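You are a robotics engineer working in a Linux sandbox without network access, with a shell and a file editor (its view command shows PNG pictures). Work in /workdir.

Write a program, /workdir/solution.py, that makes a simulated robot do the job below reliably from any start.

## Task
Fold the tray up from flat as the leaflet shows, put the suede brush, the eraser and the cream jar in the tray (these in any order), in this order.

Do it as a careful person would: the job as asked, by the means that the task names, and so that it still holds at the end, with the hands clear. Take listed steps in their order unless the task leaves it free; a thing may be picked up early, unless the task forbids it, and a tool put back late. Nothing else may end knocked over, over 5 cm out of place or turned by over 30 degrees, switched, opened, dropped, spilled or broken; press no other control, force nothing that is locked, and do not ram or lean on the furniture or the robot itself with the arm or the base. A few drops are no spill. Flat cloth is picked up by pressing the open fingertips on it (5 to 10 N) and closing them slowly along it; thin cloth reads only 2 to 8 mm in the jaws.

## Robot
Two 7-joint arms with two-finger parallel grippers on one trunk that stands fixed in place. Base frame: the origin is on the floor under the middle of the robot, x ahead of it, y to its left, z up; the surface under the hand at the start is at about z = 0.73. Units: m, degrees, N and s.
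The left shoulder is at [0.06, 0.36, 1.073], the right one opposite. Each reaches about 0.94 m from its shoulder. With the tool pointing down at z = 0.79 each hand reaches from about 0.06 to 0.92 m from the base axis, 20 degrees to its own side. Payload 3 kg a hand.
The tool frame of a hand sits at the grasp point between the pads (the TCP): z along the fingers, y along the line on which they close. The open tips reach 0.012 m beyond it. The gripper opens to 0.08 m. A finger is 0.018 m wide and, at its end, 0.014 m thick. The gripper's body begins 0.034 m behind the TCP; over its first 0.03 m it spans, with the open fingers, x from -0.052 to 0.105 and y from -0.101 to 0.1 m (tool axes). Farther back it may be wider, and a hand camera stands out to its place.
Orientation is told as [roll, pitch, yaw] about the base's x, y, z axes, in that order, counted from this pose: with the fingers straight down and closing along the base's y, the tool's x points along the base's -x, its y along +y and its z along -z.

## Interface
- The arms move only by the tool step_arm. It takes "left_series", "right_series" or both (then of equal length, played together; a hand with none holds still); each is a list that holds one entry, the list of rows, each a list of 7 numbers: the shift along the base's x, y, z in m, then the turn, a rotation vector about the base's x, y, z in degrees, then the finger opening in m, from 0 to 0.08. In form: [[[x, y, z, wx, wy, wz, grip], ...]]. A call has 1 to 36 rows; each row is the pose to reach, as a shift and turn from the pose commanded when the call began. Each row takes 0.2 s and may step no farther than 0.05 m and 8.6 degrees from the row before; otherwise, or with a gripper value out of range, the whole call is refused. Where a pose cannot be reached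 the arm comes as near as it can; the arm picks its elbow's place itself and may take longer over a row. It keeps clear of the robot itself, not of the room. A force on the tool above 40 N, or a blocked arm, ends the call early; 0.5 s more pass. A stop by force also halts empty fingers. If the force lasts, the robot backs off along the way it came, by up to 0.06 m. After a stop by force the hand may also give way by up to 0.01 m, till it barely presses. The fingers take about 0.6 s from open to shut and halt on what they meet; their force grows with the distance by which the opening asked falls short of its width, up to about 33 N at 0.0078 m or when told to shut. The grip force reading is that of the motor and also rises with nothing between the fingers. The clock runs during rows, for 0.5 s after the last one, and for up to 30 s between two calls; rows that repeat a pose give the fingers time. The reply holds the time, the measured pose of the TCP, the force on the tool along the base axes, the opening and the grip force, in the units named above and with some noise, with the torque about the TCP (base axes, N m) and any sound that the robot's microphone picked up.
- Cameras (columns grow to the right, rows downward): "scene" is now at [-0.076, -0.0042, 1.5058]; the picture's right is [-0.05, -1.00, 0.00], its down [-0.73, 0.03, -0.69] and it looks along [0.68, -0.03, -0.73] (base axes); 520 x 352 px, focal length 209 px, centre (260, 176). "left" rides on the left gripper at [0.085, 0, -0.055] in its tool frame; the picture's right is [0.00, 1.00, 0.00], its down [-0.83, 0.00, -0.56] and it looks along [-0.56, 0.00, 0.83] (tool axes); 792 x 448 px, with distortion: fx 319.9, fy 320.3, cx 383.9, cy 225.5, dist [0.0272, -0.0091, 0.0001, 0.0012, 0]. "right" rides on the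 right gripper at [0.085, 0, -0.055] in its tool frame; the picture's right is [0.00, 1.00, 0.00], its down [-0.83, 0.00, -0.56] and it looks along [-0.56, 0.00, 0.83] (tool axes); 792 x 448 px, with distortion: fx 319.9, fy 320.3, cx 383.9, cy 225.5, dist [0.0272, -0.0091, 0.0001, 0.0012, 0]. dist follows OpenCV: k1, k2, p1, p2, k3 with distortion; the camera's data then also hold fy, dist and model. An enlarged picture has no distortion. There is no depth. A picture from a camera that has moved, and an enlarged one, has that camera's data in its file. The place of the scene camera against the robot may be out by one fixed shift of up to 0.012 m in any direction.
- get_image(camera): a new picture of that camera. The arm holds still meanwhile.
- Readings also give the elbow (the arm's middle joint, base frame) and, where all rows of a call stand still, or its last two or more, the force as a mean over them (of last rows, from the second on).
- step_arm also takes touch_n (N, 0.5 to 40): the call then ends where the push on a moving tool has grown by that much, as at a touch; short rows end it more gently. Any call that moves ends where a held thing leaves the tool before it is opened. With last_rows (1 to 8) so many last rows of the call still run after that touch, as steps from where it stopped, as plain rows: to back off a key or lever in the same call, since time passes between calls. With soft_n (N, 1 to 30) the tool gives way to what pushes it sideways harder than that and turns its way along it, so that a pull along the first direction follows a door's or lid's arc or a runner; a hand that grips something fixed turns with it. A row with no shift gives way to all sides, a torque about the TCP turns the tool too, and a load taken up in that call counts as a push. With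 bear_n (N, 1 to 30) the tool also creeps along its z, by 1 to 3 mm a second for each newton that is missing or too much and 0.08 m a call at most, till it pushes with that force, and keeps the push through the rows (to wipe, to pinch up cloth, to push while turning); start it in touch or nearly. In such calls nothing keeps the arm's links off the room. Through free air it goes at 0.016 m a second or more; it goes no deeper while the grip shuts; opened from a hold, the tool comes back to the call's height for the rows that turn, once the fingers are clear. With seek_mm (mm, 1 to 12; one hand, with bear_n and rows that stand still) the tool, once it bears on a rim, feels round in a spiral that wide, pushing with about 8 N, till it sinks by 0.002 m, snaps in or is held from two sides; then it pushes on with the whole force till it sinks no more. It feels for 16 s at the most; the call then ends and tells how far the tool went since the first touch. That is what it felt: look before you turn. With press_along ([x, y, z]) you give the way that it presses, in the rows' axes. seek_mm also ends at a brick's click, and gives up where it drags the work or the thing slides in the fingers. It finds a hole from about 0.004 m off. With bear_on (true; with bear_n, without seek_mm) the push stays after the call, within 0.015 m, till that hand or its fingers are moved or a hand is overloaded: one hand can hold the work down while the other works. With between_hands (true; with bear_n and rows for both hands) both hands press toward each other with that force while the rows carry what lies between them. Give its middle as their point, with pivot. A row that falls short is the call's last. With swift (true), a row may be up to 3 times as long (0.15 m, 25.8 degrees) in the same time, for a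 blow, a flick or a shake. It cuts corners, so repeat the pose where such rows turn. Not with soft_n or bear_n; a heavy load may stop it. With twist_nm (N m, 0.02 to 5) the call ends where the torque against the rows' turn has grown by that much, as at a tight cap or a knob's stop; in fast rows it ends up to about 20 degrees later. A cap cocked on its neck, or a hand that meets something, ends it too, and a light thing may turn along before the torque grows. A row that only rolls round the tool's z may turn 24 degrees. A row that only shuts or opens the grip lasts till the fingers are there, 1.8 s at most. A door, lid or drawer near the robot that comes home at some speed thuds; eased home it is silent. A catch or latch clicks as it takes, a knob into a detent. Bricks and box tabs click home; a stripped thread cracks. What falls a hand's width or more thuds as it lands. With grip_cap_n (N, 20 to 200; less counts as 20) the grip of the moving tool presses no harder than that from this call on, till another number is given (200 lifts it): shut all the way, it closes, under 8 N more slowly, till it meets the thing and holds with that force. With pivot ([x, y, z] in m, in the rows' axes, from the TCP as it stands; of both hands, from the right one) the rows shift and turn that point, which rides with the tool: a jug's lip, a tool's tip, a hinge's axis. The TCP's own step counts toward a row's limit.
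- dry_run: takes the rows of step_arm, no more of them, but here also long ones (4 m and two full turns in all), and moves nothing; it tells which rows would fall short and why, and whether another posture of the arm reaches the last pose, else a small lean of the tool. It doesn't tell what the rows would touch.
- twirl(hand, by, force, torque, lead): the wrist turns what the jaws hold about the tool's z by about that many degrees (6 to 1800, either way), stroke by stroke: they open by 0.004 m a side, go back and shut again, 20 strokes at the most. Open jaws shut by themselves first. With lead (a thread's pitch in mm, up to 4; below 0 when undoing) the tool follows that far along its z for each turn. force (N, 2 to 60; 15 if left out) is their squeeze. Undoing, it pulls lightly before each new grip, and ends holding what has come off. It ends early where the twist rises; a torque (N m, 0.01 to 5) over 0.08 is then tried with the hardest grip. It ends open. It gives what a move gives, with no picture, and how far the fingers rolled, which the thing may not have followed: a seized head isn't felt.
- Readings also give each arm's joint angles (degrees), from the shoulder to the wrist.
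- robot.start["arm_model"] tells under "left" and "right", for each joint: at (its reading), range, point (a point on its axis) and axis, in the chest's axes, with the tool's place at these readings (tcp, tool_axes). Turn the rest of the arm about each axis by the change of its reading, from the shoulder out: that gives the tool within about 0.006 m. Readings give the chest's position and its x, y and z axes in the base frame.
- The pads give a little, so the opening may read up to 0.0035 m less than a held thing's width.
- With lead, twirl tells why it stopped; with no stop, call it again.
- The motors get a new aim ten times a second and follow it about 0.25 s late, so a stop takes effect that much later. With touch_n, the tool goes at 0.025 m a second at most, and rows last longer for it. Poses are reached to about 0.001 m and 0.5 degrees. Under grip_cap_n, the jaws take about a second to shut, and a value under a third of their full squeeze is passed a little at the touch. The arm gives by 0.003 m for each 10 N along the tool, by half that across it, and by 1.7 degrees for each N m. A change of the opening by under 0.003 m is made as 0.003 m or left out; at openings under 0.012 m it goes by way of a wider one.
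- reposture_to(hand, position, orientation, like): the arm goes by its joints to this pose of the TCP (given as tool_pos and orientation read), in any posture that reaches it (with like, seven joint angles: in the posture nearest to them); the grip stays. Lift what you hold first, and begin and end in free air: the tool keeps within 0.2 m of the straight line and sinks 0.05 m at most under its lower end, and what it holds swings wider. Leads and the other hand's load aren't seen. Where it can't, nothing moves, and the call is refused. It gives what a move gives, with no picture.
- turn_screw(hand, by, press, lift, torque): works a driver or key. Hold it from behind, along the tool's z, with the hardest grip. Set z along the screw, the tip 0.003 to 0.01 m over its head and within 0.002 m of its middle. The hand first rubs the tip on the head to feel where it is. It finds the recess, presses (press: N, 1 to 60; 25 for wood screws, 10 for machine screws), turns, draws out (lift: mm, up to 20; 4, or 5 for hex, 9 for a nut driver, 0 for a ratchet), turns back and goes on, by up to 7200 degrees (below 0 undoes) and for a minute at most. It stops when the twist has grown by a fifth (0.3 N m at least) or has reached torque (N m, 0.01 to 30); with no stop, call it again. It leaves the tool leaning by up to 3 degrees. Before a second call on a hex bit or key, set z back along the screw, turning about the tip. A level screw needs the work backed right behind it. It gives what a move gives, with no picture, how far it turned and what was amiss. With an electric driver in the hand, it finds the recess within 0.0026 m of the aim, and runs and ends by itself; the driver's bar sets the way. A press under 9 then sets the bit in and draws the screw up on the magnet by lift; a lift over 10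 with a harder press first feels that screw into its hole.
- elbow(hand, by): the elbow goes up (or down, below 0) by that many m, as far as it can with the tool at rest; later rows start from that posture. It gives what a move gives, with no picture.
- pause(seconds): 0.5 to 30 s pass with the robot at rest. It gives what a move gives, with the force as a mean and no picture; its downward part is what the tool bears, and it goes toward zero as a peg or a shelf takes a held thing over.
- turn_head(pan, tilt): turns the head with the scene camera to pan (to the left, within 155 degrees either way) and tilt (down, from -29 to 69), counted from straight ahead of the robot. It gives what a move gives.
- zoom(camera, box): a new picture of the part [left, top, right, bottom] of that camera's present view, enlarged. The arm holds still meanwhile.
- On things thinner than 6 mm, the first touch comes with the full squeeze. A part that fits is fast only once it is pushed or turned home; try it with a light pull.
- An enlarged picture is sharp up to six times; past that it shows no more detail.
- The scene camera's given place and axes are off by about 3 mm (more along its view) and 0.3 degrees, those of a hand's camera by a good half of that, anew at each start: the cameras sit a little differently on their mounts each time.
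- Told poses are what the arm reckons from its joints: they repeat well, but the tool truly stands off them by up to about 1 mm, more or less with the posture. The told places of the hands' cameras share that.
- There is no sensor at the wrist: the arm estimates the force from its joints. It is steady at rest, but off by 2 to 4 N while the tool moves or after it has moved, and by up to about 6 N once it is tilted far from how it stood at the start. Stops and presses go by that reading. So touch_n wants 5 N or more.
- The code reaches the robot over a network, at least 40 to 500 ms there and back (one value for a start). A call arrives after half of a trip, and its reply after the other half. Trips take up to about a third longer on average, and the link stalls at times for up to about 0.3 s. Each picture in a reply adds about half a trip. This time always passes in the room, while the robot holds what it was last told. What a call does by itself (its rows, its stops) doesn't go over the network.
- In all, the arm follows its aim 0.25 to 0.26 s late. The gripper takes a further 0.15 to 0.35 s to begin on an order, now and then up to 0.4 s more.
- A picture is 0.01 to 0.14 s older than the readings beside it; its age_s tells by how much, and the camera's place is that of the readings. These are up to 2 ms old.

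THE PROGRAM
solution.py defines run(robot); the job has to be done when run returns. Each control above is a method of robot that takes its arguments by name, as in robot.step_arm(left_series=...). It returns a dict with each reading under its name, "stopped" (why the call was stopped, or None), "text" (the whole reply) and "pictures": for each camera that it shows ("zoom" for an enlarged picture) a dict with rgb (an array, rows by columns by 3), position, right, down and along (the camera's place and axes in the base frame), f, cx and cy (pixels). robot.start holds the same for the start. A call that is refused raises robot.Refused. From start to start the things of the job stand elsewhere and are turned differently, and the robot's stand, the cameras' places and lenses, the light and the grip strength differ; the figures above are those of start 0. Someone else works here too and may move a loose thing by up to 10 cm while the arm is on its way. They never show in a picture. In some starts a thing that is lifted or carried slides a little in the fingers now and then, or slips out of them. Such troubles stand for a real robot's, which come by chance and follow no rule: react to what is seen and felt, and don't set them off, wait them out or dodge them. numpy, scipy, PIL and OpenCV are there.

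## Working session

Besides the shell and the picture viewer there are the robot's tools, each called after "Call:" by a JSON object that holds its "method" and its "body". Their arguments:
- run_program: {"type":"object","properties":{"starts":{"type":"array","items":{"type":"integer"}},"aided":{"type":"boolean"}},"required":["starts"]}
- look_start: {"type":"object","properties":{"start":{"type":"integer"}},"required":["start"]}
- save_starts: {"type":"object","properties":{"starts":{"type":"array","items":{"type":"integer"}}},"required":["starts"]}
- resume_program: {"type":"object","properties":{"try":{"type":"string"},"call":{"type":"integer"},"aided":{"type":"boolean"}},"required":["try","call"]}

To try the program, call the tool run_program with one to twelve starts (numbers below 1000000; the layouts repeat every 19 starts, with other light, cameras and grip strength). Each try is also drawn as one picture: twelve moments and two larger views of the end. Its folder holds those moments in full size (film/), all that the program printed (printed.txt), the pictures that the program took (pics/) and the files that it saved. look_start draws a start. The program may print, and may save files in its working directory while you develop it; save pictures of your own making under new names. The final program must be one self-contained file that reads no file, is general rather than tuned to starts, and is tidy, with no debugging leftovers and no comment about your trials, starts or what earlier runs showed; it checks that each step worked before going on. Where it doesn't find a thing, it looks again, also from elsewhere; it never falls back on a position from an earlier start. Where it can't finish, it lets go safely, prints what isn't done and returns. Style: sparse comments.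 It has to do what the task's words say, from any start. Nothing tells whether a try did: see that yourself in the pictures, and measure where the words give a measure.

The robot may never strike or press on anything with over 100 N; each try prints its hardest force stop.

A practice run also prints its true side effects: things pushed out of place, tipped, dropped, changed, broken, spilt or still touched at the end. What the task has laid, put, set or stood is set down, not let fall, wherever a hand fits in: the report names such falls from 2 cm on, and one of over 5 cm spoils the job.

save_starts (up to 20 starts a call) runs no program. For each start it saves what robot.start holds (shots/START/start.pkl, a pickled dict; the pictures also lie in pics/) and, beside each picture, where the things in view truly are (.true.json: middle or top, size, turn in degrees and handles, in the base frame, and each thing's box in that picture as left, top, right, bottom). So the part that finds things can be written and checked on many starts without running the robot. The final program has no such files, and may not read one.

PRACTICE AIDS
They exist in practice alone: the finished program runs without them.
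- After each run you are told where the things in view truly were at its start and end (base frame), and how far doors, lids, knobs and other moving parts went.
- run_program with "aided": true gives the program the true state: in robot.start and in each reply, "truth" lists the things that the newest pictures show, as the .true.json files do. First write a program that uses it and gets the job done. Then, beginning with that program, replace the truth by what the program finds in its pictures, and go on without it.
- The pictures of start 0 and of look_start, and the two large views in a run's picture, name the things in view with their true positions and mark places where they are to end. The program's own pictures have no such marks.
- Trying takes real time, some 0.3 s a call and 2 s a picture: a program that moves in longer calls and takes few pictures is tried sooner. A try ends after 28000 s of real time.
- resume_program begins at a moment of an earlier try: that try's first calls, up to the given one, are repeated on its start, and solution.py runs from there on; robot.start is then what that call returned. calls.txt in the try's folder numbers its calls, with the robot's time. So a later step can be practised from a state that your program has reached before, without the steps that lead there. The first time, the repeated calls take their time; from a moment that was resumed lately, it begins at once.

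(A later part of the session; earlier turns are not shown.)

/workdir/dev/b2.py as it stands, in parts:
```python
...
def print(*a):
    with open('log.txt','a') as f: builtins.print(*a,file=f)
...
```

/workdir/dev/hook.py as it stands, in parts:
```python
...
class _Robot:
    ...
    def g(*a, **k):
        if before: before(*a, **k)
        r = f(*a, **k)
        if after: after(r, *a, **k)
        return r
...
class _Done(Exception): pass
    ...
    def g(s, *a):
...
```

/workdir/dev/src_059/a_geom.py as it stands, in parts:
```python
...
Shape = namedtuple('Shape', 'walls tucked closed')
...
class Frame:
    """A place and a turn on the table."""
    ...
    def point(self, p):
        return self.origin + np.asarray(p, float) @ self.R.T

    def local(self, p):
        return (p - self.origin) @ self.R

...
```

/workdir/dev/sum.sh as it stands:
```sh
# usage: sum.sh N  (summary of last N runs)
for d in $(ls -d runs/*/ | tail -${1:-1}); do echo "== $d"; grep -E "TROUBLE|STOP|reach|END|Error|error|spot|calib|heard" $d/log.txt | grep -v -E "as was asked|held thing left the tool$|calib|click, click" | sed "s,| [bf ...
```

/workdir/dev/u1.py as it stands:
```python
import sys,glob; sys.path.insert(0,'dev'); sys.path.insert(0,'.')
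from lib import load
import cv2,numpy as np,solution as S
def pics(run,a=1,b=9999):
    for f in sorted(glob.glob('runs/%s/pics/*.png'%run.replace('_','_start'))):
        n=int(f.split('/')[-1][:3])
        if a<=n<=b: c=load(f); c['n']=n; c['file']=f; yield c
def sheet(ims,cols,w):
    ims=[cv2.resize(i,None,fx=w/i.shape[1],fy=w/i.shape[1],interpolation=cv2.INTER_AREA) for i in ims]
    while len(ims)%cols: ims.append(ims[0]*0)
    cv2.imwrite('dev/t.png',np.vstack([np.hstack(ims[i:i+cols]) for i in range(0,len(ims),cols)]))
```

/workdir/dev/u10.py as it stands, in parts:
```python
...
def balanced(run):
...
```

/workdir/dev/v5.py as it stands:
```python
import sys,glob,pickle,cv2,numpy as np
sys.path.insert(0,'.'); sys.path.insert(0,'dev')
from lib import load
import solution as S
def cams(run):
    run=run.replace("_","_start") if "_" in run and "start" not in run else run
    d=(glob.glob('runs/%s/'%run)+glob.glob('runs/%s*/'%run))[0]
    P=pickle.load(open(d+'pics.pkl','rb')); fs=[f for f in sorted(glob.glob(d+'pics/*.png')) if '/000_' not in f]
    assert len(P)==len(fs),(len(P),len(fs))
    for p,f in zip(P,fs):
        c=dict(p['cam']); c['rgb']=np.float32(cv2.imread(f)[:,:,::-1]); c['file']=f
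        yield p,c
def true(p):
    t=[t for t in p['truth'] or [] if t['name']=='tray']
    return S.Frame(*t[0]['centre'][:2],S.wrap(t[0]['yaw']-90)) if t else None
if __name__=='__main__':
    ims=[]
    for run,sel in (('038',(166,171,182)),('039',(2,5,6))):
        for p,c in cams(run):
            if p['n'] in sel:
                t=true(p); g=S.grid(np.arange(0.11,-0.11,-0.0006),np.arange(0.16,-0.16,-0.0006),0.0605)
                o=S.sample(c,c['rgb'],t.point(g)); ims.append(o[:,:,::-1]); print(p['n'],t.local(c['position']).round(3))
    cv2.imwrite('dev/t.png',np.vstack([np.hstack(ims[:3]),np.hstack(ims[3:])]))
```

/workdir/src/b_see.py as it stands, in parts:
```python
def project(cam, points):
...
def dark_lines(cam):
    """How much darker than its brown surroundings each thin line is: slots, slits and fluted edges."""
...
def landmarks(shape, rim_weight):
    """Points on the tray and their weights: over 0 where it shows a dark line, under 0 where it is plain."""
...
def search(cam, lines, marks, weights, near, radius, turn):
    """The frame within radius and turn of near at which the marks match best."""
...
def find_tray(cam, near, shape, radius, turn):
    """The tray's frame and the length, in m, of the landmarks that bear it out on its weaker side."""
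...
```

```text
truly, at the start (base frame, m): tray middle [0.691, 0.164, 0.731], turned -90.0 degrees; suede brush middle [0.709, -0.263, 0.755], turned -113.0 degrees; tray inside top [0.695, 0.164, 0.733], turned -90.0 degrees; eraser middle [0.781, -0.299, 0.75], turned -124.0 degrees; cream jar middle [0.859, -0.337, 0.76], turned -117.0 degrees; tray front wall middle [0.591, 0.164, 0.731], turned to 0.0 degrees (shut 90.0, open 0.0); tray right front ear middle [0.592, 0.022, 0.731], turned to 0.0 degrees (shut 90.0, open 0.0); tray right outer wall middle [0.691, 0.021, 0.731], turned to 0.0 degrees (shut 90.0, open 0.0); tray left front ear middle [0.592, 0.306, 0.731], turned to 0.0 degrees (shut 90.0, open 0.0); tray right wall top middle [0.691, -0.011, 0.731], turned to 0.0 degrees (shut 90.0, open 0.0); tray left outer wall middle [0.692, 0.306, 0.731], turned to 0.0 degrees (shut 90.0, open 0.0); tray back wall middle [0.792, 0.164, 0.731], turned to 0.0 degrees (shut 90.0, open 0.0); tray right inner wall middle [0.691, -0.043, 0.731], turned to 0.0 degrees (shut 90.0, open 0.0); tray left wall top middle [0.692, 0.339, 0.731], turned to 0.0 degrees (shut 90.0, open 0.0); tray right back ear middle [0.791, 0.022, 0.731], turned to 0.0 degrees (shut 90.0, open 0.0); tray left inner wall middle [0.692, 0.37, 0.731], turned to 0.0 degrees (shut 90.0, open 0.0)
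truly, at the end (base frame, m): tray middle [0.631, 0.0, 0.731], turned -100.0 degrees; suede brush middle [0.62, 0.032, 0.748], turned -99.0 degrees; tray inside top [0.635, 0.0, 0.733], turned -100.0 degrees; eraser middle [0.646, -0.058, 0.743], turned 170.0 degrees; cream jar middle [0.67, 0.035, 0.753], turned -127.0 degrees; tray right wall top middle [0.612, -0.108, 0.79], turned to 88.7 degrees (shut 90.0, open 0.0); tray back wall middle [0.702, -0.012, 0.761], turned to 89.4 degrees (shut 90.0, open 0.0); tray right inner wall middle [0.613, -0.104, 0.761], turned to 90.6 degrees (shut 90.0, open 0.0); tray right outer wall middle [0.612, -0.111, 0.761], turned to 89.5 degrees (shut 90.0, open 0.0); tray right back ear middle [0.651, -0.115, 0.76], turned to 89.6 degrees (shut 90.0, open 0.0); tray front wall middle [0.561, 0.013, 0.761], turned to 90.2 degrees (shut 90.0, open 0.0); tray right front ear middle [0.574, -0.101, 0.759], turned to 89.6 degrees (shut 90.0, open 0.0); tray left wall top middle [0.65, 0.109, 0.79], turned to 90.5 degrees (shut 90.0, open 0.0); tray left inner wall middle [0.65, 0.105, 0.761], turned to 88.8 degrees (shut 90.0, open 0.0); tray left back ear middle [0.689, 0.102, 0.76], turned to 89.6 degrees (shut 90.0, open 0.0); tray left outer wall middle [0.651, 0.112, 0.761], turned to 89.5 degrees (shut 90.0, open 0.0)
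truly, parts that move: tray front wall turns from 90 (shut) to 0 (open) degrees: 0 at the start, -1 to 156.9 on the way, 90.2 at the end; tray right front ear turns from 90 (shut) to 0 (open) degrees: 0 at the start, -65.5 to 151.6 on the way, 89.6 at the end; tray right outer wall turns from 90 (shut) to 0 (open) degrees: 0 at the start, -1.1 to 90.4 on the way, 89.5 at the end; tray left front ear turns from 90 (shut) to 0 (open) degrees: 0 at the start, -65.5 to 153.5 on the way, 89.6 at the end; tray right wall top turns from 90 (shut) to 0 (open) degrees: 0 at the start, 0 to 99.4 on the way, 88.7 at the end; tray left outer wall turns from 90 (shut) to 0 (open) degrees: 0 at the start, 0 to 90.4 on the way, 89.5 at the end; tray back wall turns from 90 (shut) to 0 (open) degrees: 0 at the start, 0 to 158.1 on the way, 89.4 at the end; tray right inner wall turns from 90 (shut) to 0 (open) degrees: 0 at the start, 0 to 109.4 on the way, 90.6 at the end

start 2507: the program ran to its end; ended at 651 s after 293 calls; force stops 0; side effects: none; picture: runs/061_start2507/film.png
truly, at the start (base frame, m): tray middle [0.627, 0.311, 0.731], turned -109.0 degrees; suede brush middle [0.667, -0.118, 0.755], turned -108.0 degrees; tray inside top [0.631, 0.309, 0.733], turned -109.0 degrees; eraser middle [0.741, -0.148, 0.75], turned -119.0 degrees; cream jar middle [0.821, -0.181, 0.76], turned -112.0 degrees; tray right outer wall middle [0.581, 0.176, 0.731], turned to 0.0 degrees (shut 90.0, open 0.0); tray right front ear middle [0.487, 0.209, 0.731], turned to 0.0 degrees (shut 90.0, open 0.0); tray front wall middle [0.532, 0.343, 0.731], turned to 0.0 degrees (shut 90.0, open 0.0); small black work board middle [0.736, -0.146, 0.735],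 turned -112.0 degrees; tray right wall top middle [0.57, 0.145, 0.731], turned to 0.0 degrees (shut 90.0, open 0.0); tray right inner wall middle [0.56, 0.115, 0.731], turned to 0.0 degrees (shut 90.0, open 0.0); tray right back ear middle [0.674, 0.144, 0.731], turned to 0.0 degrees (shut 90.0, open 0.0); tray back wall middle [0.722, 0.278, 0.731], turned to 0.0 degrees (shut 90.0, open 0.0); tray left outer wall middle [0.674, 0.445, 0.731], turned to 0.0 degrees (shut 90.0, open 0.0); tray left front ear middle [0.58, 0.477, 0.731], turned to 0.0 degrees (shut 90.0, open 0.0); tray leaflet middle [0.89, 0.233, 0.863], turned -92.0 degrees
truly, at the end (base frame, m): tray middle [0.532, 0.121, 0.731], turned -100.0 degrees; suede brush middle [0.521, 0.153, 0.748], turned -100.0 degrees; tray inside top [0.536, 0.12, 0.733], turned -100.0 degrees; eraser middle [0.547, 0.063, 0.743], turned 170.0 degrees; cream jar middle [0.568, 0.155, 0.753], turned -136.0 degrees; tray right wall top middle [0.512, 0.012, 0.79], turned to 88.6 degrees (shut 90.0, open 0.0); tray back wall middle [0.602, 0.108, 0.761], turned to 89.4 degrees (shut 90.0, open 0.0); tray right inner wall middle [0.513, 0.016, 0.761], turned to 90.7 degrees (shut 90.0, open 0.0); tray right outer wall middle [0.511, 0.009, 0.761], turned to 89.5 degrees (shut 90.0, open 0.0); tray front wall middle [0.461, 0.134, 0.761], turned to 90.3 degrees (shut 90.0, open 0.0); tray right front ear middle [0.473, 0.02, 0.759], turned to 89.6 degrees (shut 90.0, open 0.0); tray left wall top middle [0.551, 0.229, 0.789], turned to 90.7 degrees (shut 90.0, open 0.0); tray left inner wall middle [0.551, 0.226, 0.761], turned to 88.6 degrees (shut 90.0, open 0.0); tray left outer wall middle [0.552, 0.233, 0.761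], turned to 89.5 degrees (shut 90.0, open 0.0); tray left front ear middle [0.513, 0.236, 0.759], turned to 89.6 degrees (shut 90.0, open 0.0); small black work board middle [0.736, -0.146, 0.735], turned -112.0 degrees
truly, parts that move: tray right outer wall turns from 90 (shut) to 0 (open) degrees: 0 at the start, -2.5 to 90.5 on the way, 89.5 at the end; tray right front ear turns from 90 (shut) to 0 (open) degrees: 0 at the start, -68.4 to 149.4 on the way, 89.6 at the end; tray front wall turns from 90 (shut) to 0 (open) degrees: 0 at the start, -0.7 to 157.8 on the way, 90.3 at the end; tray right wall top turns from 90 (shut) to 0 (open) degrees: 0 at the start, 0 to 98.8 on the way, 88.6 at the end; tray right inner wall turns from 90 (shut) to 0 (open) degrees: 0 at the start, 0 to 108.9 on the way, 90.7 at the end; tray right back ear turns from 90 (shut) to 0 (open) degrees: 0 at the start, -68.1 to 150.4 on the way, 89.6 at the end; tray back wall turns from 90 (shut) to 0 (open) degrees: 0 at the start, 0 to 157.7 on the way, 89.4 at the end; tray left outer wall turns from 90 (shut) to 0 (open) degrees: 0 at the start, 0 to 90.4 on the way, 89.5 at the end

start 2508: the program ran to its end; ended at 671 s after 302 calls; force stops 0; side effects: none; picture: runs/061_start2508/film.png
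truly, at the start (base frame, m): tray middle [0.678, 0.26, 0.731], turned 62.0 degrees; suede brush middle [0.69, -0.142, 0.755], turned 153.0 degrees; tray inside top [0.675, 0.262, 0.733], turned 62.0 degrees; eraser middle [0.649, -0.21, 0.75], turned 142.0 degrees; cream jar middle [0.605, -0.285, 0.76], turned 149.0 degrees; small black work board middle [0.652, -0.206, 0.735], turned 149.0 degrees; tray back wall middle [0.589, 0.307, 0.731], turned to 0.0 degrees (shut 90.0, open 0.0); tray left back ear middle [0.524, 0.181, 0.731], turned to 0.0 degrees (shut 90.0, open 0.0); tray left outer wall middle [0.612, 0.134, 0.731], turned to 0.0 degrees (shut 90.0, open 0.0); tray left wall top middle [0.597, 0.105, 0.731], turned to 0.0 degrees (shut 90.0, open 0.0); tray left inner wall middle [0.582, 0.077, 0.731], turned to 0.0 degrees (shut 90.0, open 0.0); tray front wall middle [0.767, 0.213, 0.731], turned to 0.0 degrees (shut 90.0, open 0.0); tray left front ear middle [0.7, 0.088, 0.731], turned to 0.0 degrees (shut 90.0, open 0.0); tray right back ear middle [0.657, 0.432, 0.731], turned to 0.0 degrees (shut 90.0, open 0.0); tray right outer wall middle [0.745, 0.386, 0.731], turned to 0.0 degrees (shut 90.0, open 0.0); tray right wall top middle [0.76, 0.414, 0.731], turned to 0.0 degrees (shut 90.0, open 0.0)
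truly, at the end (base frame, m): tray middle [0.58, 0.081, 0.731], turned 70.0 degrees; suede brush middle [0.575, 0.116, 0.748], turned -109.0 degrees; tray inside top [0.576, 0.082, 0.733], turned 70.0 degrees; eraser middle [0.584, 0.022, 0.743], turned 160.0 degrees; cream jar middle [0.623, 0.11, 0.753], turned 115.0 degrees; tray left wall top middle [0.543, -0.023, 0.79], turned to 88.8 degrees (shut 90.0, open 0.0); tray front wall middle [0.648, 0.057, 0.761], turned to 89.4 degrees (shut 90.0, open 0.0); tray left inner wall middle [0.544, -0.019, 0.761], turned to 90.5 degrees (shut 90.0, open 0.0); tray left outer wall middle [0.542, -0.026, 0.761], turned to 89.5 degrees (shut 90.0, open 0.0); tray left front ear middle [0.58, -0.036, 0.76], turned to 89.6 degrees (shut 90.0, open 0.0); tray back wall middle [0.513, 0.105, 0.761], turned to 90.0 degrees (shut 90.0, open 0.0); tray left back ear middle [0.506, -0.01, 0.759], turned to 89.6 degrees (shut 90.0, open 0.0); tray right wall top middle [0.617, 0.185, 0.79], turned to 90.3 degrees (shut 90.0, open 0.0); tray right inner wall middle [0.616, 0.181, 0.761], turned to 89.0 degrees (shut 90.0, open 0.0); tray right front ear middle [0.654, 0.171, 0.76], turned to 89.6 degrees (shut 90.0, open 0.0); tray right outer wall middle [0.618, 0.188, 0.761], turned to 89.5 degrees (shut 90.0, open 0.0)
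truly, parts that move: tray back wall turns from 90 (shut) to 0 (open) degrees: 0 at the start, -0.7 to 158.3 on the way, 90 at the end; tray left back ear turns from 90 (shut) to 0 (open) degrees: 0 at the start, -70 to 149.8 on the way, 89.6 at the end; tray left outer wall turns from 90 (shut) to 0 (open) degrees: 0 at the start, -1.9 to 90.5 on the way, 89.5 at the end; tray left wall top turns from 90 (shut) to 0 (open) degrees: 0 at the start, 0 to 99.3 on the way, 88.8 at the end; tray left inner wall turns from 90 (shut) to 0 (open) degrees: 0 at the start, 0 to 109.2 on the way, 90.5 at the end; tray front wall turns from 90 (shut) to 0 (open) degrees: 0 at the start, 0 to 158.6 on the way, 89.4 at the end; tray left front ear turns from 90 (shut) to 0 (open) degrees: 0 at the start, -71.1 to 151.4 on the way, 89.6 at the end; tray right back ear turns from 90 (shut) to 0 (open) degrees: 0 at the start, -70 to 151.6 on the way, 89.6 at the end

start 2509: the program ran to its end; ended at 690 s after 302 calls; force stops 0; side effects: none; picture: runs/061_start2509/film.png
truly, at the start (base frame, m): tray middle [0.545, 0.108, 0.731], turned -70.0 degrees; suede brush middle [0.53, -0.305, 0.755], turned -120.0 degrees; tray inside top [0.549, 0.109, 0.733], turned -70.0 degrees; eraser middle [0.596, -0.35, 0.75], turned -131.0 degrees; cream jar middle [0.668, -0.399, 0.76], turned -124.0 degrees; tray back wall middle [0.639, 0.143, 0.731], turned to 0.0 degrees (shut 90.0, open 0.0); tray leaflet middle [0.837, 0.098, 0.863], turned -93.0 degrees; tray left back ear middle [0.589, 0.276, 0.731], turned to 0.0 degrees (shut 90.0, open 0.0); tray left outer wall middle [0.496, 0.242, 0.731], turned to 0.0 degrees (shut 90.0, open 0.0); tray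 right back ear middle [0.687, 0.009, 0.731], turned to 0.0 degrees (shut 90.0, open 0.0); tray left wall top middle [0.484, 0.272, 0.731], turned to 0.0 degrees (shut 90.0, open 0.0); tray right outer wall middle [0.594, -0.026, 0.731], turned to 0.0 degrees (shut 90.0, open 0.0); tray left inner wall middle [0.473, 0.302, 0.731], turned to 0.0 degrees (shut 90.0, open 0.0); tray front wall middle [0.45, 0.073, 0.731], turned to 0.0 degrees (shut 90.0, open 0.0); small black work board middle [0.592, -0.347, 0.735], turned -124.0 degrees; tray right wall top middle [0.605, -0.056, 0.731], turned to 0.0 degrees (shut 90.0, open 0.0)
truly, at the end (base frame, m): tray middle [0.507, 0.102, 0.731], turned -99.0 degrees; suede brush middle [0.495, 0.136, 0.748], turned -100.0 degrees; tray inside top [0.51, 0.102, 0.733], turned -99.0 degrees; eraser middle [0.521, 0.045, 0.743], turned 170.0 degrees; cream jar middle [0.543, 0.136, 0.753], turned -134.0 degrees; tray right wall top middle [0.489, -0.006, 0.79], turned to 88.9 degrees (shut 90.0, open 0.0); tray back wall middle [0.577, 0.091, 0.761], turned to 90.5 degrees (shut 90.0, open 0.0); tray right inner wall middle [0.489, -0.003, 0.761], turned to 90.4 degrees (shut 90.0, open 0.0); tray right outer wall middle [0.488, -0.01, 0.761], turned to 89.5 degrees (shut 90.0, open 0.0); tray right back ear middle [0.527, -0.013, 0.759], turned to 89.6 degrees (shut 90.0, open 0.0); tray front wall middle [0.436, 0.114, 0.761], turned to 90.3 degrees (shut 90.0, open 0.0); tray right front ear middle [0.45, 0.0, 0.759], turned to 89.6 degrees (shut 90.0, open 0.0); tray left wall top middle [0.525, 0.211, 0.79], turned to 90.2 degrees (shut 90.0, open 0.0); tray left inner wall middle [0.524, 0.207, 0.761], turned to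 89.1 degrees (shut 90.0, open 0.0); tray left outer wall middle [0.525, 0.214, 0.761], turned to 89.5 degrees (shut 90.0, open 0.0); tray left back ear middle [0.563, 0.205, 0.759], turned to 89.6 degrees (shut 90.0, open 0.0)
truly, parts that move: tray back wall turns from 90 (shut) to 0 (open) degrees: 0 at the start, 0 to 157.8 on the way, 90.5 at the end; tray left back ear turns from 90 (shut) to 0 (open) degrees: 0 at the start, -68.4 to 150.1 on the way, 89.6 at the end; tray left outer wall turns from 90 (shut) to 0 (open) degrees: 0 at the start, -1.3 to 90.4 on the way, 89.5 at the end; tray right back ear turns from 90 (shut) to 0 (open) degrees: 0 at the start, -68.4 to 148.7 on the way, 89.6 at the end; tray left wall top turns from 90 (shut) to 0 (open) degrees: 0 at the start, 0 to 98.6 on the way, 90.2 at the end; tray right outer wall turns from 90 (shut) to 0 (open) degrees: 0 at the start, -0.7 to 90.5 on the way, 89.5 at the end; tray left inner wall turns from 90 (shut) to 0 (open) degrees: 0 at the start, 0 to 109.9 on the way, 89.1 at the end; tray front wall turns from 90 (shut) to 0 (open) degrees: 0 at the start, -0.7 to 155.5 on the way, 90.3 at the end

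start 2510: the program ran to its end; ended at 648 s after 294 calls; force stops 0; side effects: none; picture: runs/061_start2510/film.png
truly, at the start (base frame, m): tray middle [0.627, 0.017, 0.731], turned -65.0 degrees; suede brush middle [0.782, -0.371, 0.755], turned 71.0 degrees; tray inside top [0.631, 0.019, 0.733], turned -65.0 degrees; eraser middle [0.708, -0.34, 0.75], turned 60.0 degrees; cream jar middle [0.628, -0.306, 0.76], turned 67.0 degrees; tray left outer wall middle [0.568, 0.147, 0.731], turned to 0.0 degrees (shut 90.0, open 0.0); tray left wall top middle [0.555, 0.176, 0.731], turned to 0.0 degrees (shut 90.0, open 0.0); tray left back ear middle [0.659, 0.188, 0.731], turned to 0.0 degrees (shut 90.0, open 0.0); tray left inner wall middle [0.542, 0.205, 0.731], turned to 0.0 degrees (shut 90.0, open 0.0); tray left front ear middle [0.478, 0.105, 0.731], turned to 0.0 degrees (shut 90.0, open 0.0); tray back wall middle [0.719, 0.059, 0.731], turned to 0.0 degrees (shut 90.0, open 0.0); tray front wall middle [0.536, -0.024, 0.731], turned to 0.0 degrees (shut 90.0, open 0.0); small black work board middle [0.713, -0.342, 0.735], turned 67.0 degrees; tray right front ear middle [0.596, -0.153, 0.731], turned to 0.0 degrees (shut 90.0, open 0.0); tray leaflet middle [0.929, 0.105, 0.863], turned -88.0 degrees; tray right outer wall middle [0.687, -0.112, 0.731], turned to 0.0 degrees (shut 90.0, open 0.0)
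truly, at the end (base frame, m): tray middle [0.583, 0.061, 0.731], turned -101.0 degrees; suede brush middle [0.573, 0.094, 0.748], turned 79.0 degrees; tray inside top [0.586, 0.06, 0.733], turned -101.0 degrees; eraser middle [0.593, 0.004, 0.743], turned -11.0 degrees; cream jar middle [0.621, 0.095, 0.753], turned 56.0 degrees; tray right wall top middle [0.562, -0.047, 0.79], turned to 89.1 degrees (shut 90.0, open 0.0); tray back wall middle [0.653, 0.048, 0.761], turned to 90.3 degrees (shut 90.0, open 0.0); tray right inner wall middle [0.563, -0.044, 0.761], turned to 90.2 degrees (shut 90.0, open 0.0); tray right outer wall middle [0.561, -0.051, 0.761], turned to 89.5 degrees (shut 90.0, open 0.0); tray front wall middle [0.512, 0.074, 0.761], turned to 89.9 degrees (shut 90.0, open 0.0); tray right front ear middle [0.523, -0.04, 0.759], turned to 89.6 degrees (shut 90.0, open 0.0); tray left wall top middle [0.603, 0.169, 0.79], turned to 90.2 degrees (shut 90.0, open 0.0); tray left inner wall middle [0.603, 0.165, 0.761], turned to 89.1 degrees (shut 90.0, open 0.0); tray left outer wall middle [0.604, 0.173, 0.761], turned to 89.5 degrees (shut 90.0, open 0.0); tray left front ear middle [0.565, 0.177, 0.759], turned to 89.6 degrees (shut 90.0, open 0.0); tray leaflet middle [0.929, 0.105, 0.863], turned -88.0 degrees
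truly, parts that move: tray left outer wall turns from 90 (shut) to 0 (open) degrees: 0 at the start, -0.1 to 90.4 on the way, 89.5 at the end; tray left wall top turns from 90 (shut) to 0 (open) degrees: 0 at the start, 0 to 98.4 on the way, 90.2 at the end; tray left back ear turns from 90 (shut) to 0 (open) degrees: 0 at the start, -68.4 to 147.7 on the way, 89.6 at the end; tray left inner wall turns from 90 (shut) to 0 (open) degrees: 0 at the start, 0 to 109.6 on the way, 89.1 at the end; tray left front ear turns from 90 (shut) to 0 (open) degrees: 0 at the start, -68 to 150.9 on the way, 89.6 at the end; tray back wall turns from 90 (shut) to 0 (open) degrees: 0 at the start, 0 to 157.8 on the way, 90.3 at the end; tray front wall turns from 90 (shut) to 0 (open) degrees: 0 at the start, -0.7 to 157.6 on the way, 89.9 at the end; tray right front ear turns from 90 (shut) to 0 (open) degrees: 0 at the start, -68 to 151 on the way, 89.6 at the end

start 2511: the program ran to its end; ended at 708 s after 328 calls; force stops 0; side effects: none; picture: runs/061_start2511/film.png
truly, at the start (base frame, m): tray middle [0.501, 0.121, 0.731], turned -79.0 degrees; suede brush middle [0.686, -0.174, 0.755], turned 105.0 degrees; tray inside top [0.505, 0.122, 0.733], turned -79.0 degrees; eraser middle [0.608, -0.189, 0.75], turned 94.0 degrees; cream jar middle [0.522, -0.206, 0.76], turned 101.0 degrees; tray leaflet middle [0.78, 0.187, 0.863], turned -88.0 degrees; small black work board middle [0.613, -0.188, 0.735], turned 101.0 degrees; tray back wall middle [0.6, 0.14, 0.731], turned to 0.0 degrees (shut 90.0, open 0.0); tray left back ear middle [0.571, 0.279, 0.731], turned to 0.0 degrees (shut 90.0, open 0.0); tray right inner wall middle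 [0.541, -0.082, 0.731], turned to 0.0 degrees (shut 90.0, open 0.0); tray left outer wall middle [0.473, 0.261, 0.731], turned to 0.0 degrees (shut 90.0, open 0.0); tray left wall top middle [0.467, 0.292, 0.731], turned to 0.0 degrees (shut 90.0, open 0.0); tray right wall top middle [0.535, -0.051, 0.731], turned to 0.0 degrees (shut 90.0, open 0.0); tray left inner wall middle [0.461, 0.324, 0.731], turned to 0.0 degrees (shut 90.0, open 0.0); tray right back ear middle [0.626, 0.001, 0.731], turned to 0.0 degrees (shut 90.0, open 0.0); tray front wall middle [0.402, 0.101, 0.731], turned to 0.0 degrees (shut 90.0, open 0.0)
truly, at the end (base frame, m): tray middle [0.454, 0.201, 0.731], turned -110.0 degrees; suede brush middle [0.451, 0.236, 0.748], turned 70.0 degrees; tray inside top [0.458, 0.2, 0.733], turned -110.0 degrees; eraser middle [0.456, 0.143, 0.743], turned -20.0 degrees; cream jar middle [0.497, 0.228, 0.753], turned 66.0 degrees; tray right wall top middle [0.416, 0.098, 0.79], turned to 88.9 degrees (shut 90.0, open 0.0); tray back wall middle [0.522, 0.177, 0.761], turned to 89.4 degrees (shut 90.0, open 0.0); tray right inner wall middle [0.418, 0.101, 0.761], turned to 90.4 degrees (shut 90.0, open 0.0); tray right outer wall middle [0.415, 0.095, 0.761], turned to 89.5 degrees (shut 90.0, open 0.0); tray right back ear middle [0.454, 0.084, 0.76], turned to 89.6 degrees (shut 90.0, open 0.0); tray front wall middle [0.387, 0.226, 0.761], turned to 89.9 degrees (shut 90.0, open 0.0); tray right front ear middle [0.379, 0.111, 0.759], turned to 89.6 degrees (shut 90.0, open 0.0); tray left wall top middle [0.492, 0.305, 0.789], turned to 90.8 degrees (shut 90.0, open 0.0); tray left inner wall middle [0.49, 0.301, 0.761], turned to 88.5 degrees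 (shut 90.0, open 0.0); tray left back ear middle [0.529, 0.291, 0.76], turned to 89.6 degrees (shut 90.0, open 0.0); tray left outer wall middle [0.493, 0.308, 0.761], turned to 89.5 degrees (shut 90.0, open 0.0)
truly, parts that move: tray back wall turns from 90 (shut) to 0 (open) degrees: 0 at the start, 0 to 154.8 on the way, 89.4 at the end; tray left back ear turns from 90 (shut) to 0 (open) degrees: 0 at the start, -58.3 to 151.3 on the way, 89.6 at the end; tray right inner wall turns from 90 (shut) to 0 (open) degrees: 0 at the start, 0 to 109.6 on the way, 90.4 at the end; tray left outer wall turns from 90 (shut) to 0 (open) degrees: 0 at the start, 0 to 90.4 on the way, 89.5 at the end; tray left wall top turns from 90 (shut) to 0 (open) degrees: 0 at the start, 0 to 99.4 on the way, 90.8 at the end; tray right wall top turns from 90 (shut) to 0 (open) degrees: 0 at the start, 0 to 98.7 on the way, 88.9 at the end; tray left inner wall turns from 90 (shut) to 0 (open) degrees: 0 at the start, 0 to 108 on the way, 88.5 at the end; tray right back ear turns from 90 (shut) to 0 (open) degrees: 0 at the start, -58.3 to 148.5 on the way, 89.6 at the end
```

```bash
cd /workdir; cp -r src dev/src_061; sh dev/sum.sh 12 150 | grep -v "  spot"; grep -h calib runs/061_*/log.txt | tr '\n' ' '; echo; grep -h "find r0.12" runs/061_*/log.txt | python3 -c "
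import sys,re,numpy as np
A=[]
for l in sys.stdin:
    m=re.search(r'q([\d.-]+) err \[\s*(-?\d+)\s+(-?\d+)\] (-?[\d.]+)',l)
    if m: A.append([float(x) for x in m.groups()])
A=np.array(A); print(len(A),np.percentile(A[:,0],[0,1,5,50]),abs(A[:,1:]).max(0),np.percentile(abs(A[:,1:]),95,axis=0))"
```

```text
== runs/061_start2500/
#290 t=606 cpu=21 END bw=89 fw=90 lbe=90 lfe=90 liw=89 low=90 lwt=90 rbe=90 rfe=90 riw=90 row=90 rwt=89
== runs/061_start2501/
#280 t=691 cpu=21 END bw=89 fw=90 lbe=90 lfe=90 liw=90 low=90 lwt=90 rbe=90 rfe=90 riw=90 row=90 rwt=89
== runs/061_start2502/
  #156 right hand out of reach, approached as far as the arm can: row 10 (row 10: the arm would meet the other arm; short by 0.006 m and 7.0 degrees)
#296 t=693 cpu=21 END bw=89 fw=90 lbe=90 lfe=90 liw=89 low=90 lwt=90 rbe=90 rfe=90 riw=90 row=90 rwt=89
== runs/061_start2503/
  #266 TROUBLE Trouble('the suede brush is not in the tray') 
#326 t=663 cpu=24 END bw=90 fw=90 lbe=90 lfe=90 liw=89 low=90 lwt=90 rbe=90 rfe=90 riw=90 row=90 rwt=89
== runs/061_start2504/
#286 t=587 cpu=21 END bw=90 fw=90 lbe=90 lfe=90 liw=90 low=90 lwt=89 rbe=90 rfe=90 riw=90 row=90 rwt=89
== runs/061_start2505/
  #146 right hand out of reach, approached as far as the arm can: row 10 (row 10: the arm would meet the other arm; short by 0.005 m and 6.0 degrees)
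#296 t=634 cpu=22 END bw=90 fw=90 lbe=90 lfe=90 liw=89 low=90 lwt=90 rbe=90 rfe=90 riw=91 row=90 rwt=89
== runs/061_start2506/
#298 t=680 cpu=22 END bw=89 fw=90 lbe=90 lfe=90 liw=89 low=90 lwt=90 rbe=90 rfe=90 riw=91 row=90 rwt=89
== runs/061_start2507/
  #38 right hand out of reach, approached as far as the arm can: row 9 (row 9: the arm is stretched; short by 0.002 m and 7.0 degrees)
#293 t=650 cpu=21 END bw=89 fw=90 lbe=90 lfe=90 liw=89 low=90 lwt=91 rbe=90 rfe=90 riw=91 row=90 rwt=89
== runs/061_start2508/
  #43 right hand out of reach, approached as far as the arm can: row 10 (row 10: the arm is stretched; short by 0.001 m and 3.0 degrees)
#302 t=671 cpu=21 END bw=89 fw=90 lbe=90 lfe=90 liw=89 low=90 lwt=90 rbe=90 rfe=90 riw=90 row=90 rwt=89
== runs/061_start2509/
  #258 TROUBLE Trouble('stopped in row 8 (right hand): the held thing left the tool; the commanded pose is now the measured one') 
#302 t=689 cpu=23 END bw=90 fw=90 lbe=90 lfe=90 liw=89 low=90 lwt=90 rbe=90 rfe=90 riw=90 row=90 rwt=89
== runs/061_start2510/
#294 t=647 cpu=22 END bw=90 fw=90 lbe=90 lfe=90 liw=89 low=90 lwt=90 rbe=90 rfe=90 riw=90 row=90 rwt=89
== runs/061_start2511/
  #162 right hand out of reach, approached as far as the arm can: row 10 (row 10: the arm would meet the other arm; short by 0.006 m and 8.0 degrees)
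#328 t=708 cpu=22 END bw=89 fw=90 lbe=90 lfe=90 liw=88 low=90 lwt=91 rbe=90 rfe=90 riw=90 row=90 rwt=89
  calib right [ 0.8 -0.4  2. ]   calib left [-1.9  1.6  4. ]   calib right [ 0.9 -0.   0. ]   calib left [ 0.7 -1.4  4. ]   calib right [2.2 0.3 2. ]   calib left [ 0.9 -0.2  0. ]   calib right [-0.1 -0.3  4. ]   calib left [0.6 0.2 0. ]   calib right [0.  0.8 0. ]   calib left [-2.4 -1.2  0. ]   calib right [-0.8  1.  -6. ]   calib left [-1.   1.6 -2. ]   calib right [1.8 0.4 4. ]   calib left [-0.4 -0.4  4. ]   calib right [-0.9  1.   4. ]   calib left [-0.8 -0.2  2. ]   calib right [2.5 1.  0. ]   calib left [-0.9  2.4  0. ]   calib right [-2.6 -0.4 -2. ]   calib left [ 1.9 -2.3  0. ]   calib right [0.6 1.1 2. ]   calib left [1.5 2.2 2. ]   calib right [ 1.9 -0.4  0. ]   calib left [1.7 1.2 0. ] 
279 [0.047 0.057 0.072 0.159] [4.  5.  1.7] [3.  3.  0.6]
```

View /workdir/runs/061_start2503/film.png

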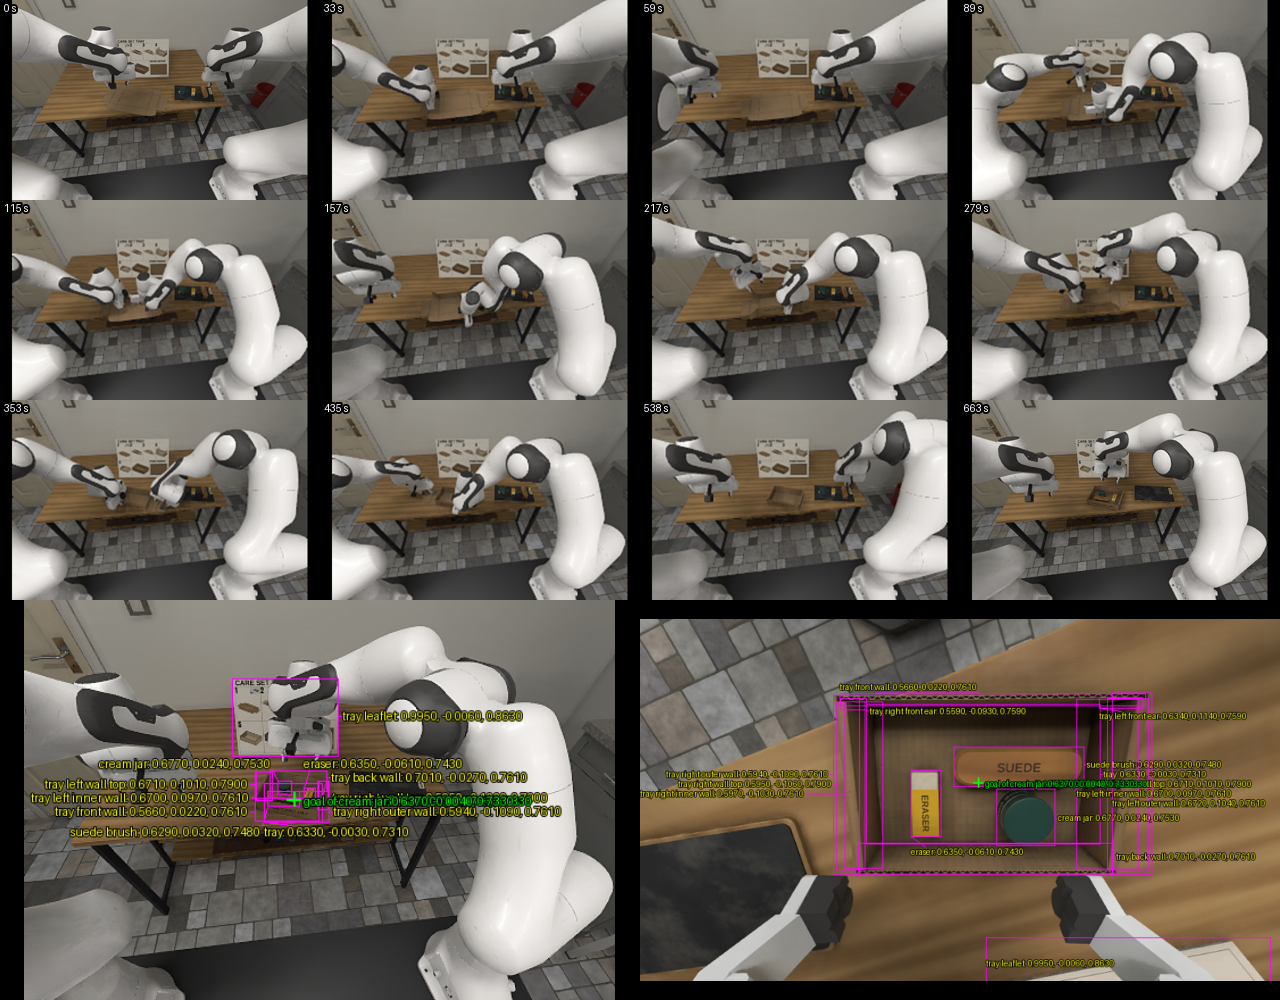

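```bash
cd /workdir; sed -n '/== put/,$p' runs/061_start2503/log.txt | sed 's,| bw.*rwt=[0-9]*,,' | cut -c1-150 | head -70; echo; sed -n '/== put/,$p' runs/061_start2509/log.txt | sed 's,| bw.*rwt=[0-9]*,,' | cut -c1-150 | sed -n 10,50p;  grep "==" runs/061_start2511/log.txt
```

```text
#238 t=505 == put ('suede brush',)
#238 t=505 == check ()
  #240 find r0.12 (0.635 -0.003 -20.2) q0.163 err [2 1] -0.2 
  #240 eraser (0.671 -0.340 85.9) base 0.01 err [ 7 20] -76 (0.75, 0)
  #240 cream jar (0.675 -0.278 -71.6) base 0.01 err [ 1 -6] -61 (0.76, 0)
#240 t=508 == fetch_tray ()
    #241 l[-262  246  251] F[-1  0  2] w80 r[ 127 -161  281] F[0 0 0] w80  (0.633 -0.003 -20.0)
  #242 suede brush (0.642 -0.436 -9.0) base 0.01 err [-1  0] -2 (0.755, 0)
  #242 eraser (0.662 -0.356 -18.4) base 0.01 err [3 2] -0 (0.75, 0)
  #242 cream jar (0.677 -0.274 26.6) base 0.01 err [ 2 -1] 38 (0.76, 0)
    #243 l[-263  245  251] F[0 1 1] w80 r[ 198 -389  151] F[ 0  0 -3] w80  (0.633 -0.003 -20.0)
  #244 suede brush (0.642 -0.436 -8.7) base 0.01 err [-1  0] -2 (0.755, 0)
  #244 eraser (0.660 -0.358 -17.7) base 0.01 err [ 2 -1] 0 (0.75, 0)
  #244 cream jar (0.677 -0.268 84.0) base 0.01 err [2 4] -85 (0.76, 0)
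  grasp [0.    0.    0.025] heading -0 tilt 0 0.06
    #245 r[ 156 -403   93] F[-1  1  0] w60  (0.633 -0.003 -20.0)
  #246 suede brush (0.642 -0.434 -8.1) base 0.01 err [-1  2] -1 (0.755, 0)
  #246 eraser (0.661 -0.359 -17.9) base 0.01 err [ 3 -1] 0 (0.75, 0)
    #247 r[ 156 -403   68] F[-2  0  0] w60  (0.633 -0.003 -20.0)
    #248 r[ 157 -403   23] F[0 1 0] w60  (0.633 -0.003 -20.0)
    #249 r[ 156 -403   23] F[0 1 0] w34  (0.633 -0.003 -20.0)
  slot [-0.017  0.03   0.028] heading 90
    #250 r[ 157 -403   92] F[ 1  0 -1] w34  (0.633 -0.003 -20.0)
    #251 r[-7  1 93] F[ 1 -2 -2] w34  (0.633 -0.003 -20.0)
  #252 find r0.10 (0.644 0.023 -20.3) q0.045 err [ 2 29] -0.3 
    #253 r[ 156 -403   93] F[ 0  2 -2] w34  (0.633 -0.003 -20.0)
  #254 STOP stopped in row 8 (right hand): the held thing left the tool
    #255 l[  0  29 181] F[-2 -1  0] w80  (0.633 -0.003 -20.0)
  #256 find r0.12 (0.635 -0.002 -20.3) q0.206 err [2 2] -0.3 
    #257 l[-263  246  250] F[ 0  1 -1] w80  (0.633 -0.003 -20.0)
    #258 r[-7  1 94] F[ 1  2 -1] w0  (0.633 -0.003 -20.0)
    #259 r[-16  31  94] F[-1  0 -2] w0  (0.633 -0.003 -20.0)
    #260 r[-16  31  17] F[0 2 1] w0  (0.633 -0.003 -20.0)
    #261 r[-16  31  17] F[0 2 1] w11  (0.633 -0.003 -20.0)
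    #262 r[-16  31 108] F[1 1 0] w11  (0.633 -0.003 -20.0)
#262 t=551 == check ()
  #266 find r0.12 (0.635 -0.003 -20.2) q0.165 err [2 1] -0.2 
  #266 cream jar (0.674 -0.279 -71.6) base 0.01 err [ 1 -7] -61 (0.76, 0)
  #266 TROUBLE Trouble('the suede brush is not in the tray') 
  #268 reposture_to left [-32. -21.  38. 149.  18.  49.  -7.]
#268 t=562 == put ('suede brush',)
#268 t=562 == fetch_tray ()
    #269 l[-262  245  251] F[-1  0  0] w80 r[ 127 -162  281] F[-1  0 -1] w80  (0.633 -0.003 -20.0)
  #270 suede brush (0.641 -0.437 -11.1) base 0.01 err [ 0 -1] -2 (0.755, 0)
  #270 eraser (0.661 -0.356 -18.4) base 0.01 err [2 2] -0 (0.75, 0)
  #270 cream jar (0.676 -0.273 0.0) base 0.01 err [ 1 -1] 11 (0.76, 0)
    #271 l[-263  245  251] F[ 1  0 -1] w80 r[ 197 -391  151] F[ 0  1 -2] w80  (0.633 -0.003 -20.0)
  #272 suede brush (0.643 -0.436 -9.5) base 0.01 err [1 0] -0 (0.755, 0)
  #272 eraser (0.660 -0.358 -17.8) base 0.01 err [ 2 -1] 0 (0.75, 0)
  #272 cream jar (0.677 -0.268 86.8) base 0.01 err [2 4] -82 (0.76, 0)
  grasp [0.    0.    0.025] heading -0 tilt 0 0.06
    #273 r[ 157 -404   94] F[0 1 0] w60  (0.633 -0.003 -20.0)
  #274 suede brush (0.641 -0.435 -10.3) base 0.01 err [-1  1] -1 (0.755, 0)
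  #274 eraser (0.661 -0.359 -17.7) base 0.01 err [ 3 -1] 0 (0.75, 0)
    #275 r[ 157 -404   69] F[0 2 2] w60  (0.633 -0.003 -20.0)
    #276 r[ 157 -403   24] F[0 1 1] w60  (0.633 -0.003 -20.0)
    #277 r[ 157 -403   24] F[0 1 1] w33  (0.633 -0.003 -20.0)
  slot [-0.017  0.03   0.028] heading 90
    #278 r[ 156 -404   94] F[ 2  1 -2] w33  (0.633 -0.003 -20.0)
    #279 r[-6  0 94] F[-1  0 -2] w33  (0.633 -0.003 -20.0)
  #280 find r0.10 (0.640 0.019 -20.5) q0.074 err [-1 23] -0.5 
    #281 r[ 156 -404   94] F[1 2 0] w33  (0.633 -0.003 -20.0)
    #282 l[  1  30 182] F[ 0  1 -1] w80  (0.633 -0.003 -20.0)
  #283 find r0.12 (0.635 -0.002 -20.2) q0.209 err [2 1] -0.2 
    #284 l[-263  246  251] F[ 0  0 -1] w80  (0.633 -0.003 -20.0)
    #285 r[-7  2 94] F[ 0  0 -1] w33  (0.633 -0.003 -20.0)
    #286 r[-16  30  94] F[-1  1 -1] w33  (0.633 -0.003 -20.0)
    #287 r[-16  32  20] F[-2  2  4] w34  (0.633 -0.003 -20.0)
    #288 r[-16  32  20] F[-1  1  0] w44  (0.633 -0.003 -20.0)
    #289 r[-17  31 105] F[ 0  1 -1] w44  (0.633 -0.003 -20.0)

  #232 suede brush (0.528 -0.304 58.2) base 0.01 err [ 0 -2] -2 (0.755, 0)
  #232 eraser (0.595 -0.352 49.6) base 0.01 err [2 0] 1 (0.75, 0)
  #232 cream jar (0.669 -0.399 0.0) base 0.01 err [0 1] -56 (0.76, 0)
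    #233 l[-87 311 250] F[0 1 0] w80 r[ 128 -391  151] F[ 2 -1  0] w80  (0.507 0.102 -9.0)
  #234 suede brush (0.529 -0.306 59.5) base 0.01 err [1 0] -1 (0.755, 0)
  #234 eraser (0.595 -0.351 48.4) base 0.01 err [2 0] -1 (0.75, 0)
  #234 cream jar (0.675 -0.396 -45.0) base 0.01 err [-6  5] 79 (0.76, 0)
  grasp [0.    0.    0.025] heading -0 tilt 0 0.06
    #235 r[  86 -400   93] F[0 1 2] w59  (0.507 0.102 -9.0)
  #236 suede brush (0.530 -0.302 56.7) base 0.01 err [-2 -1] -3 (0.755, 0)
  #236 eraser (0.595 -0.351 48.6) base 0.01 err [1 0] -0 (0.75, 0)
    #237 r[  86 -400   68] F[0 1 1] w59  (0.507 0.102 -9.0)
    #238 r[  87 -400   23] F[0 0 2] w59  (0.507 0.102 -9.0)
    #239 r[  87 -400   23] F[0 0 2] w34  (0.507 0.102 -9.0)
  slot [-0.017  0.03   0.028] heading 90
    #240 r[  86 -400   94] F[ 0  0 -1] w34  (0.507 0.102 -9.0)
    #241 r[-7  0 93] F[ 0 -1  0] w34  (0.507 0.102 -9.0)
  #242 find r0.10 (0.506 0.099 -9.5) q0.170 err [ 0 -3] -0.5 
    #243 r[-18  30  93] F[ 0  0 -1] w34  (0.507 0.102 -9.0)
    #244 r[-17  30  16] F[ 0 -2  3] w34  (0.507 0.102 -9.0)
    #245 r[-17  30  16] F[ 1 -1  1] w44  (0.507 0.102 -9.0)
    #246 r[-18  30 108] F[1 0 0] w44  (0.507 0.102 -9.0)
#246 t=579 == check ()
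  #249 find r0.12 (0.507 0.102 -9.4) q0.150 err [0 0] -0.4 
  #249 suede brush (0.494 0.135 79.5) base 0.00 err [ 1 -1] -0 (0.748, 0)
#249 t=584 == put ('eraser',)
#249 t=584 == fetch_tray ()
    #250 l[-86 311 250] F[ 1 -1  0] w80 r[ 200 -428  151] F[ 2  1 -1] w80  (0.507 0.102 -9.0)
  #251 eraser (0.595 -0.352 48.8) base 0.01 err [2 0] -0 (0.75, 0)
  #251 cream jar (0.670 -0.401 -45.0) base 0.01 err [0 3] 79 (0.76, 0)
  grasp [0.    0.    0.022] heading -0 tilt 0 0.052
    #252 r[ 159 -434   91] F[ 1 -1  1] w52  (0.507 0.102 -9.0)
  #253 eraser (0.595 -0.351 49.4) base 0.01 err [1 0] 0 (0.75, 0)
  #253 cream jar (0.658 -0.398 0.0) base 0.01 err [ 4 -9] -56 (0.76, 0)
    #254 r[ 159 -435   65] F[0 0 1] w52  (0.507 0.102 -9.0)
    #255 r[ 158 -434   20] F[ 1 -1  1] w52  (0.507 0.102 -9.0)
    #256 r[ 158 -434   20] F[ 1 -1  1] w24  (0.507 0.102 -9.0)
  slot [ 0.022 -0.055  0.028] heading -0
    #257 r[ 158 -435   91] F[0 0 0] w24  (0.507 0.102 -9.0)
  #258 STOP stopped in row 8 (right hand): the held thing left the tool
  #258 TROUBLE Trouble('stopped in row 8 (right hand): the held thing left the tool; the commanded pose is now the measured one') 
#0 t=0 == prepare ()
#0 t=0 == survey ()
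#58 t=103 == long_wall (1,)
#86 t=173 == long_wall (-1,)
#111 t=237 == ears (1,)
#135 t=306 == ears (-1,)
#165 t=382 == end_wall (-1,)
#213 t=480 == end_wall (1,)
#267 t=590 == fetch_tray ()
#271 t=600 == put ('suede brush',)
#271 t=600 == check ()
#273 t=604 == fetch_tray ()
#289 t=637 == check ()
#292 t=642 == put ('eraser',)
#292 t=642 == fetch_tray ()
#306 t=671 == check ()
#309 t=674 == put ('cream jar',)
#309 t=674 == fetch_tray ()
#325 t=705 == check ()
#328 t=708 == put ('suede brush',)
#328 t=708 == put ('eraser',)
#328 t=708 == put ('cream jar',)
#328 t=708 == put ('suede brush',)
#328 t=708 == put ('eraser',)
#328 t=708 == put ('cream jar',)
```

```bash
cd /workdir; grep -h "find r0.10" runs/0{50,57,61}_*/log.txt | sed 's,| .*,,' | awk '{print $7,$8,$9,$10,$11,$12,$13}' | sort | head -24; grep -h "find r0.10" runs/0{50,57,61}_*/log.txt | wc -l; cat > dev/u14.py <<'E'
from u10 import *
ims=[]
for run,ns in (('061_2503',(252,280,283)),('061_2509',(242,))):
    for p,c in balanced(run):
        if p['n'] not in ns: continue
        t=true(p); shape=Shape(p['walls'],p['tucked'],p['closed'])
        f,e=find_tray(c,Frame(*p['near']),shape,p['radius'],p['turn']); g,e2=find_tray(c,Frame(*p['near']),shape,0.006,3)
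        print(p['n'],t.local(f.origin).round(3),e,t.local(g.origin).round(3),e2)
        marks,w=landmarks(shape,0.03)
        for base in (np.uint8(np.clip(c['rgb'][...,::-1]*1.5,0,255)),np.uint8(np.dstack([dark_lines(c)]*3)*255)):
            im=base.copy()
            for fr,col in ((t,(0,255,0)),(f,(0,0,255))):
                for q in project(c,fr.point(marks[w>0]))[::3]: cv2.circle(im,(int(q[0]),int(q[1])),1,col,-1)
            ims.append(im)
sheet(ims,2,700)
E
python3 dev/u14.py
```

```text
q0.010 err [ 1 23] 0.2 
q0.028 err [ 1 19] -0.3 
q0.041 err [ 0 -10] -0.1 
q0.045 err [ 2 29] -0.3 
q0.054 err [4 9] -1.5  
q0.071 err [-1 23] -0.1  
q0.074 err [-1 23] -0.5  
q0.082 err [-2 -8] -0.2  
q0.088 err [ 0 22] -0.5 
q0.093 err [1 0] -0.4  
q0.093 err [1 3] 0.3  
q0.098 err [ 3 -8] 0.6 
q0.100 err [-2 1] -0.4  
q0.100 err [1 3] 0.3  
q0.107 err [-1 -9] -0.1  
q0.117 err [2 0] -0.2  
q0.122 err [0 0] -0.1  
q0.122 err [2 0] 0.4  
q0.124 err [ 2 -6] -0.4 
q0.125 err [-2 1] 0.1  
q0.130 err [ 4 -8] 0.5 
q0.130 err [0 2] 0.1  
q0.131 err [-1 2] 0.3  
q0.131 err [1 2] -0.1  
104
252 [0.001 0.003 0.   ] 0.1690620555724042 [0.001 0.003 0.   ] 0.1690620555724042
280 [ 0.001 -0.007  0.   ] 0.1627204731694672 [ 0.001 -0.007  0.   ] 0.1627204731694672
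283 [0.002 0.001 0.   ] 0.20806518303447086 [0.002 0.001 0.   ] 0.20806518303447086
242 [-0.001  0.021  0.   ] 0.05819663662292216 [-0.001  0.002  0.   ] 0.05327230023145314
```

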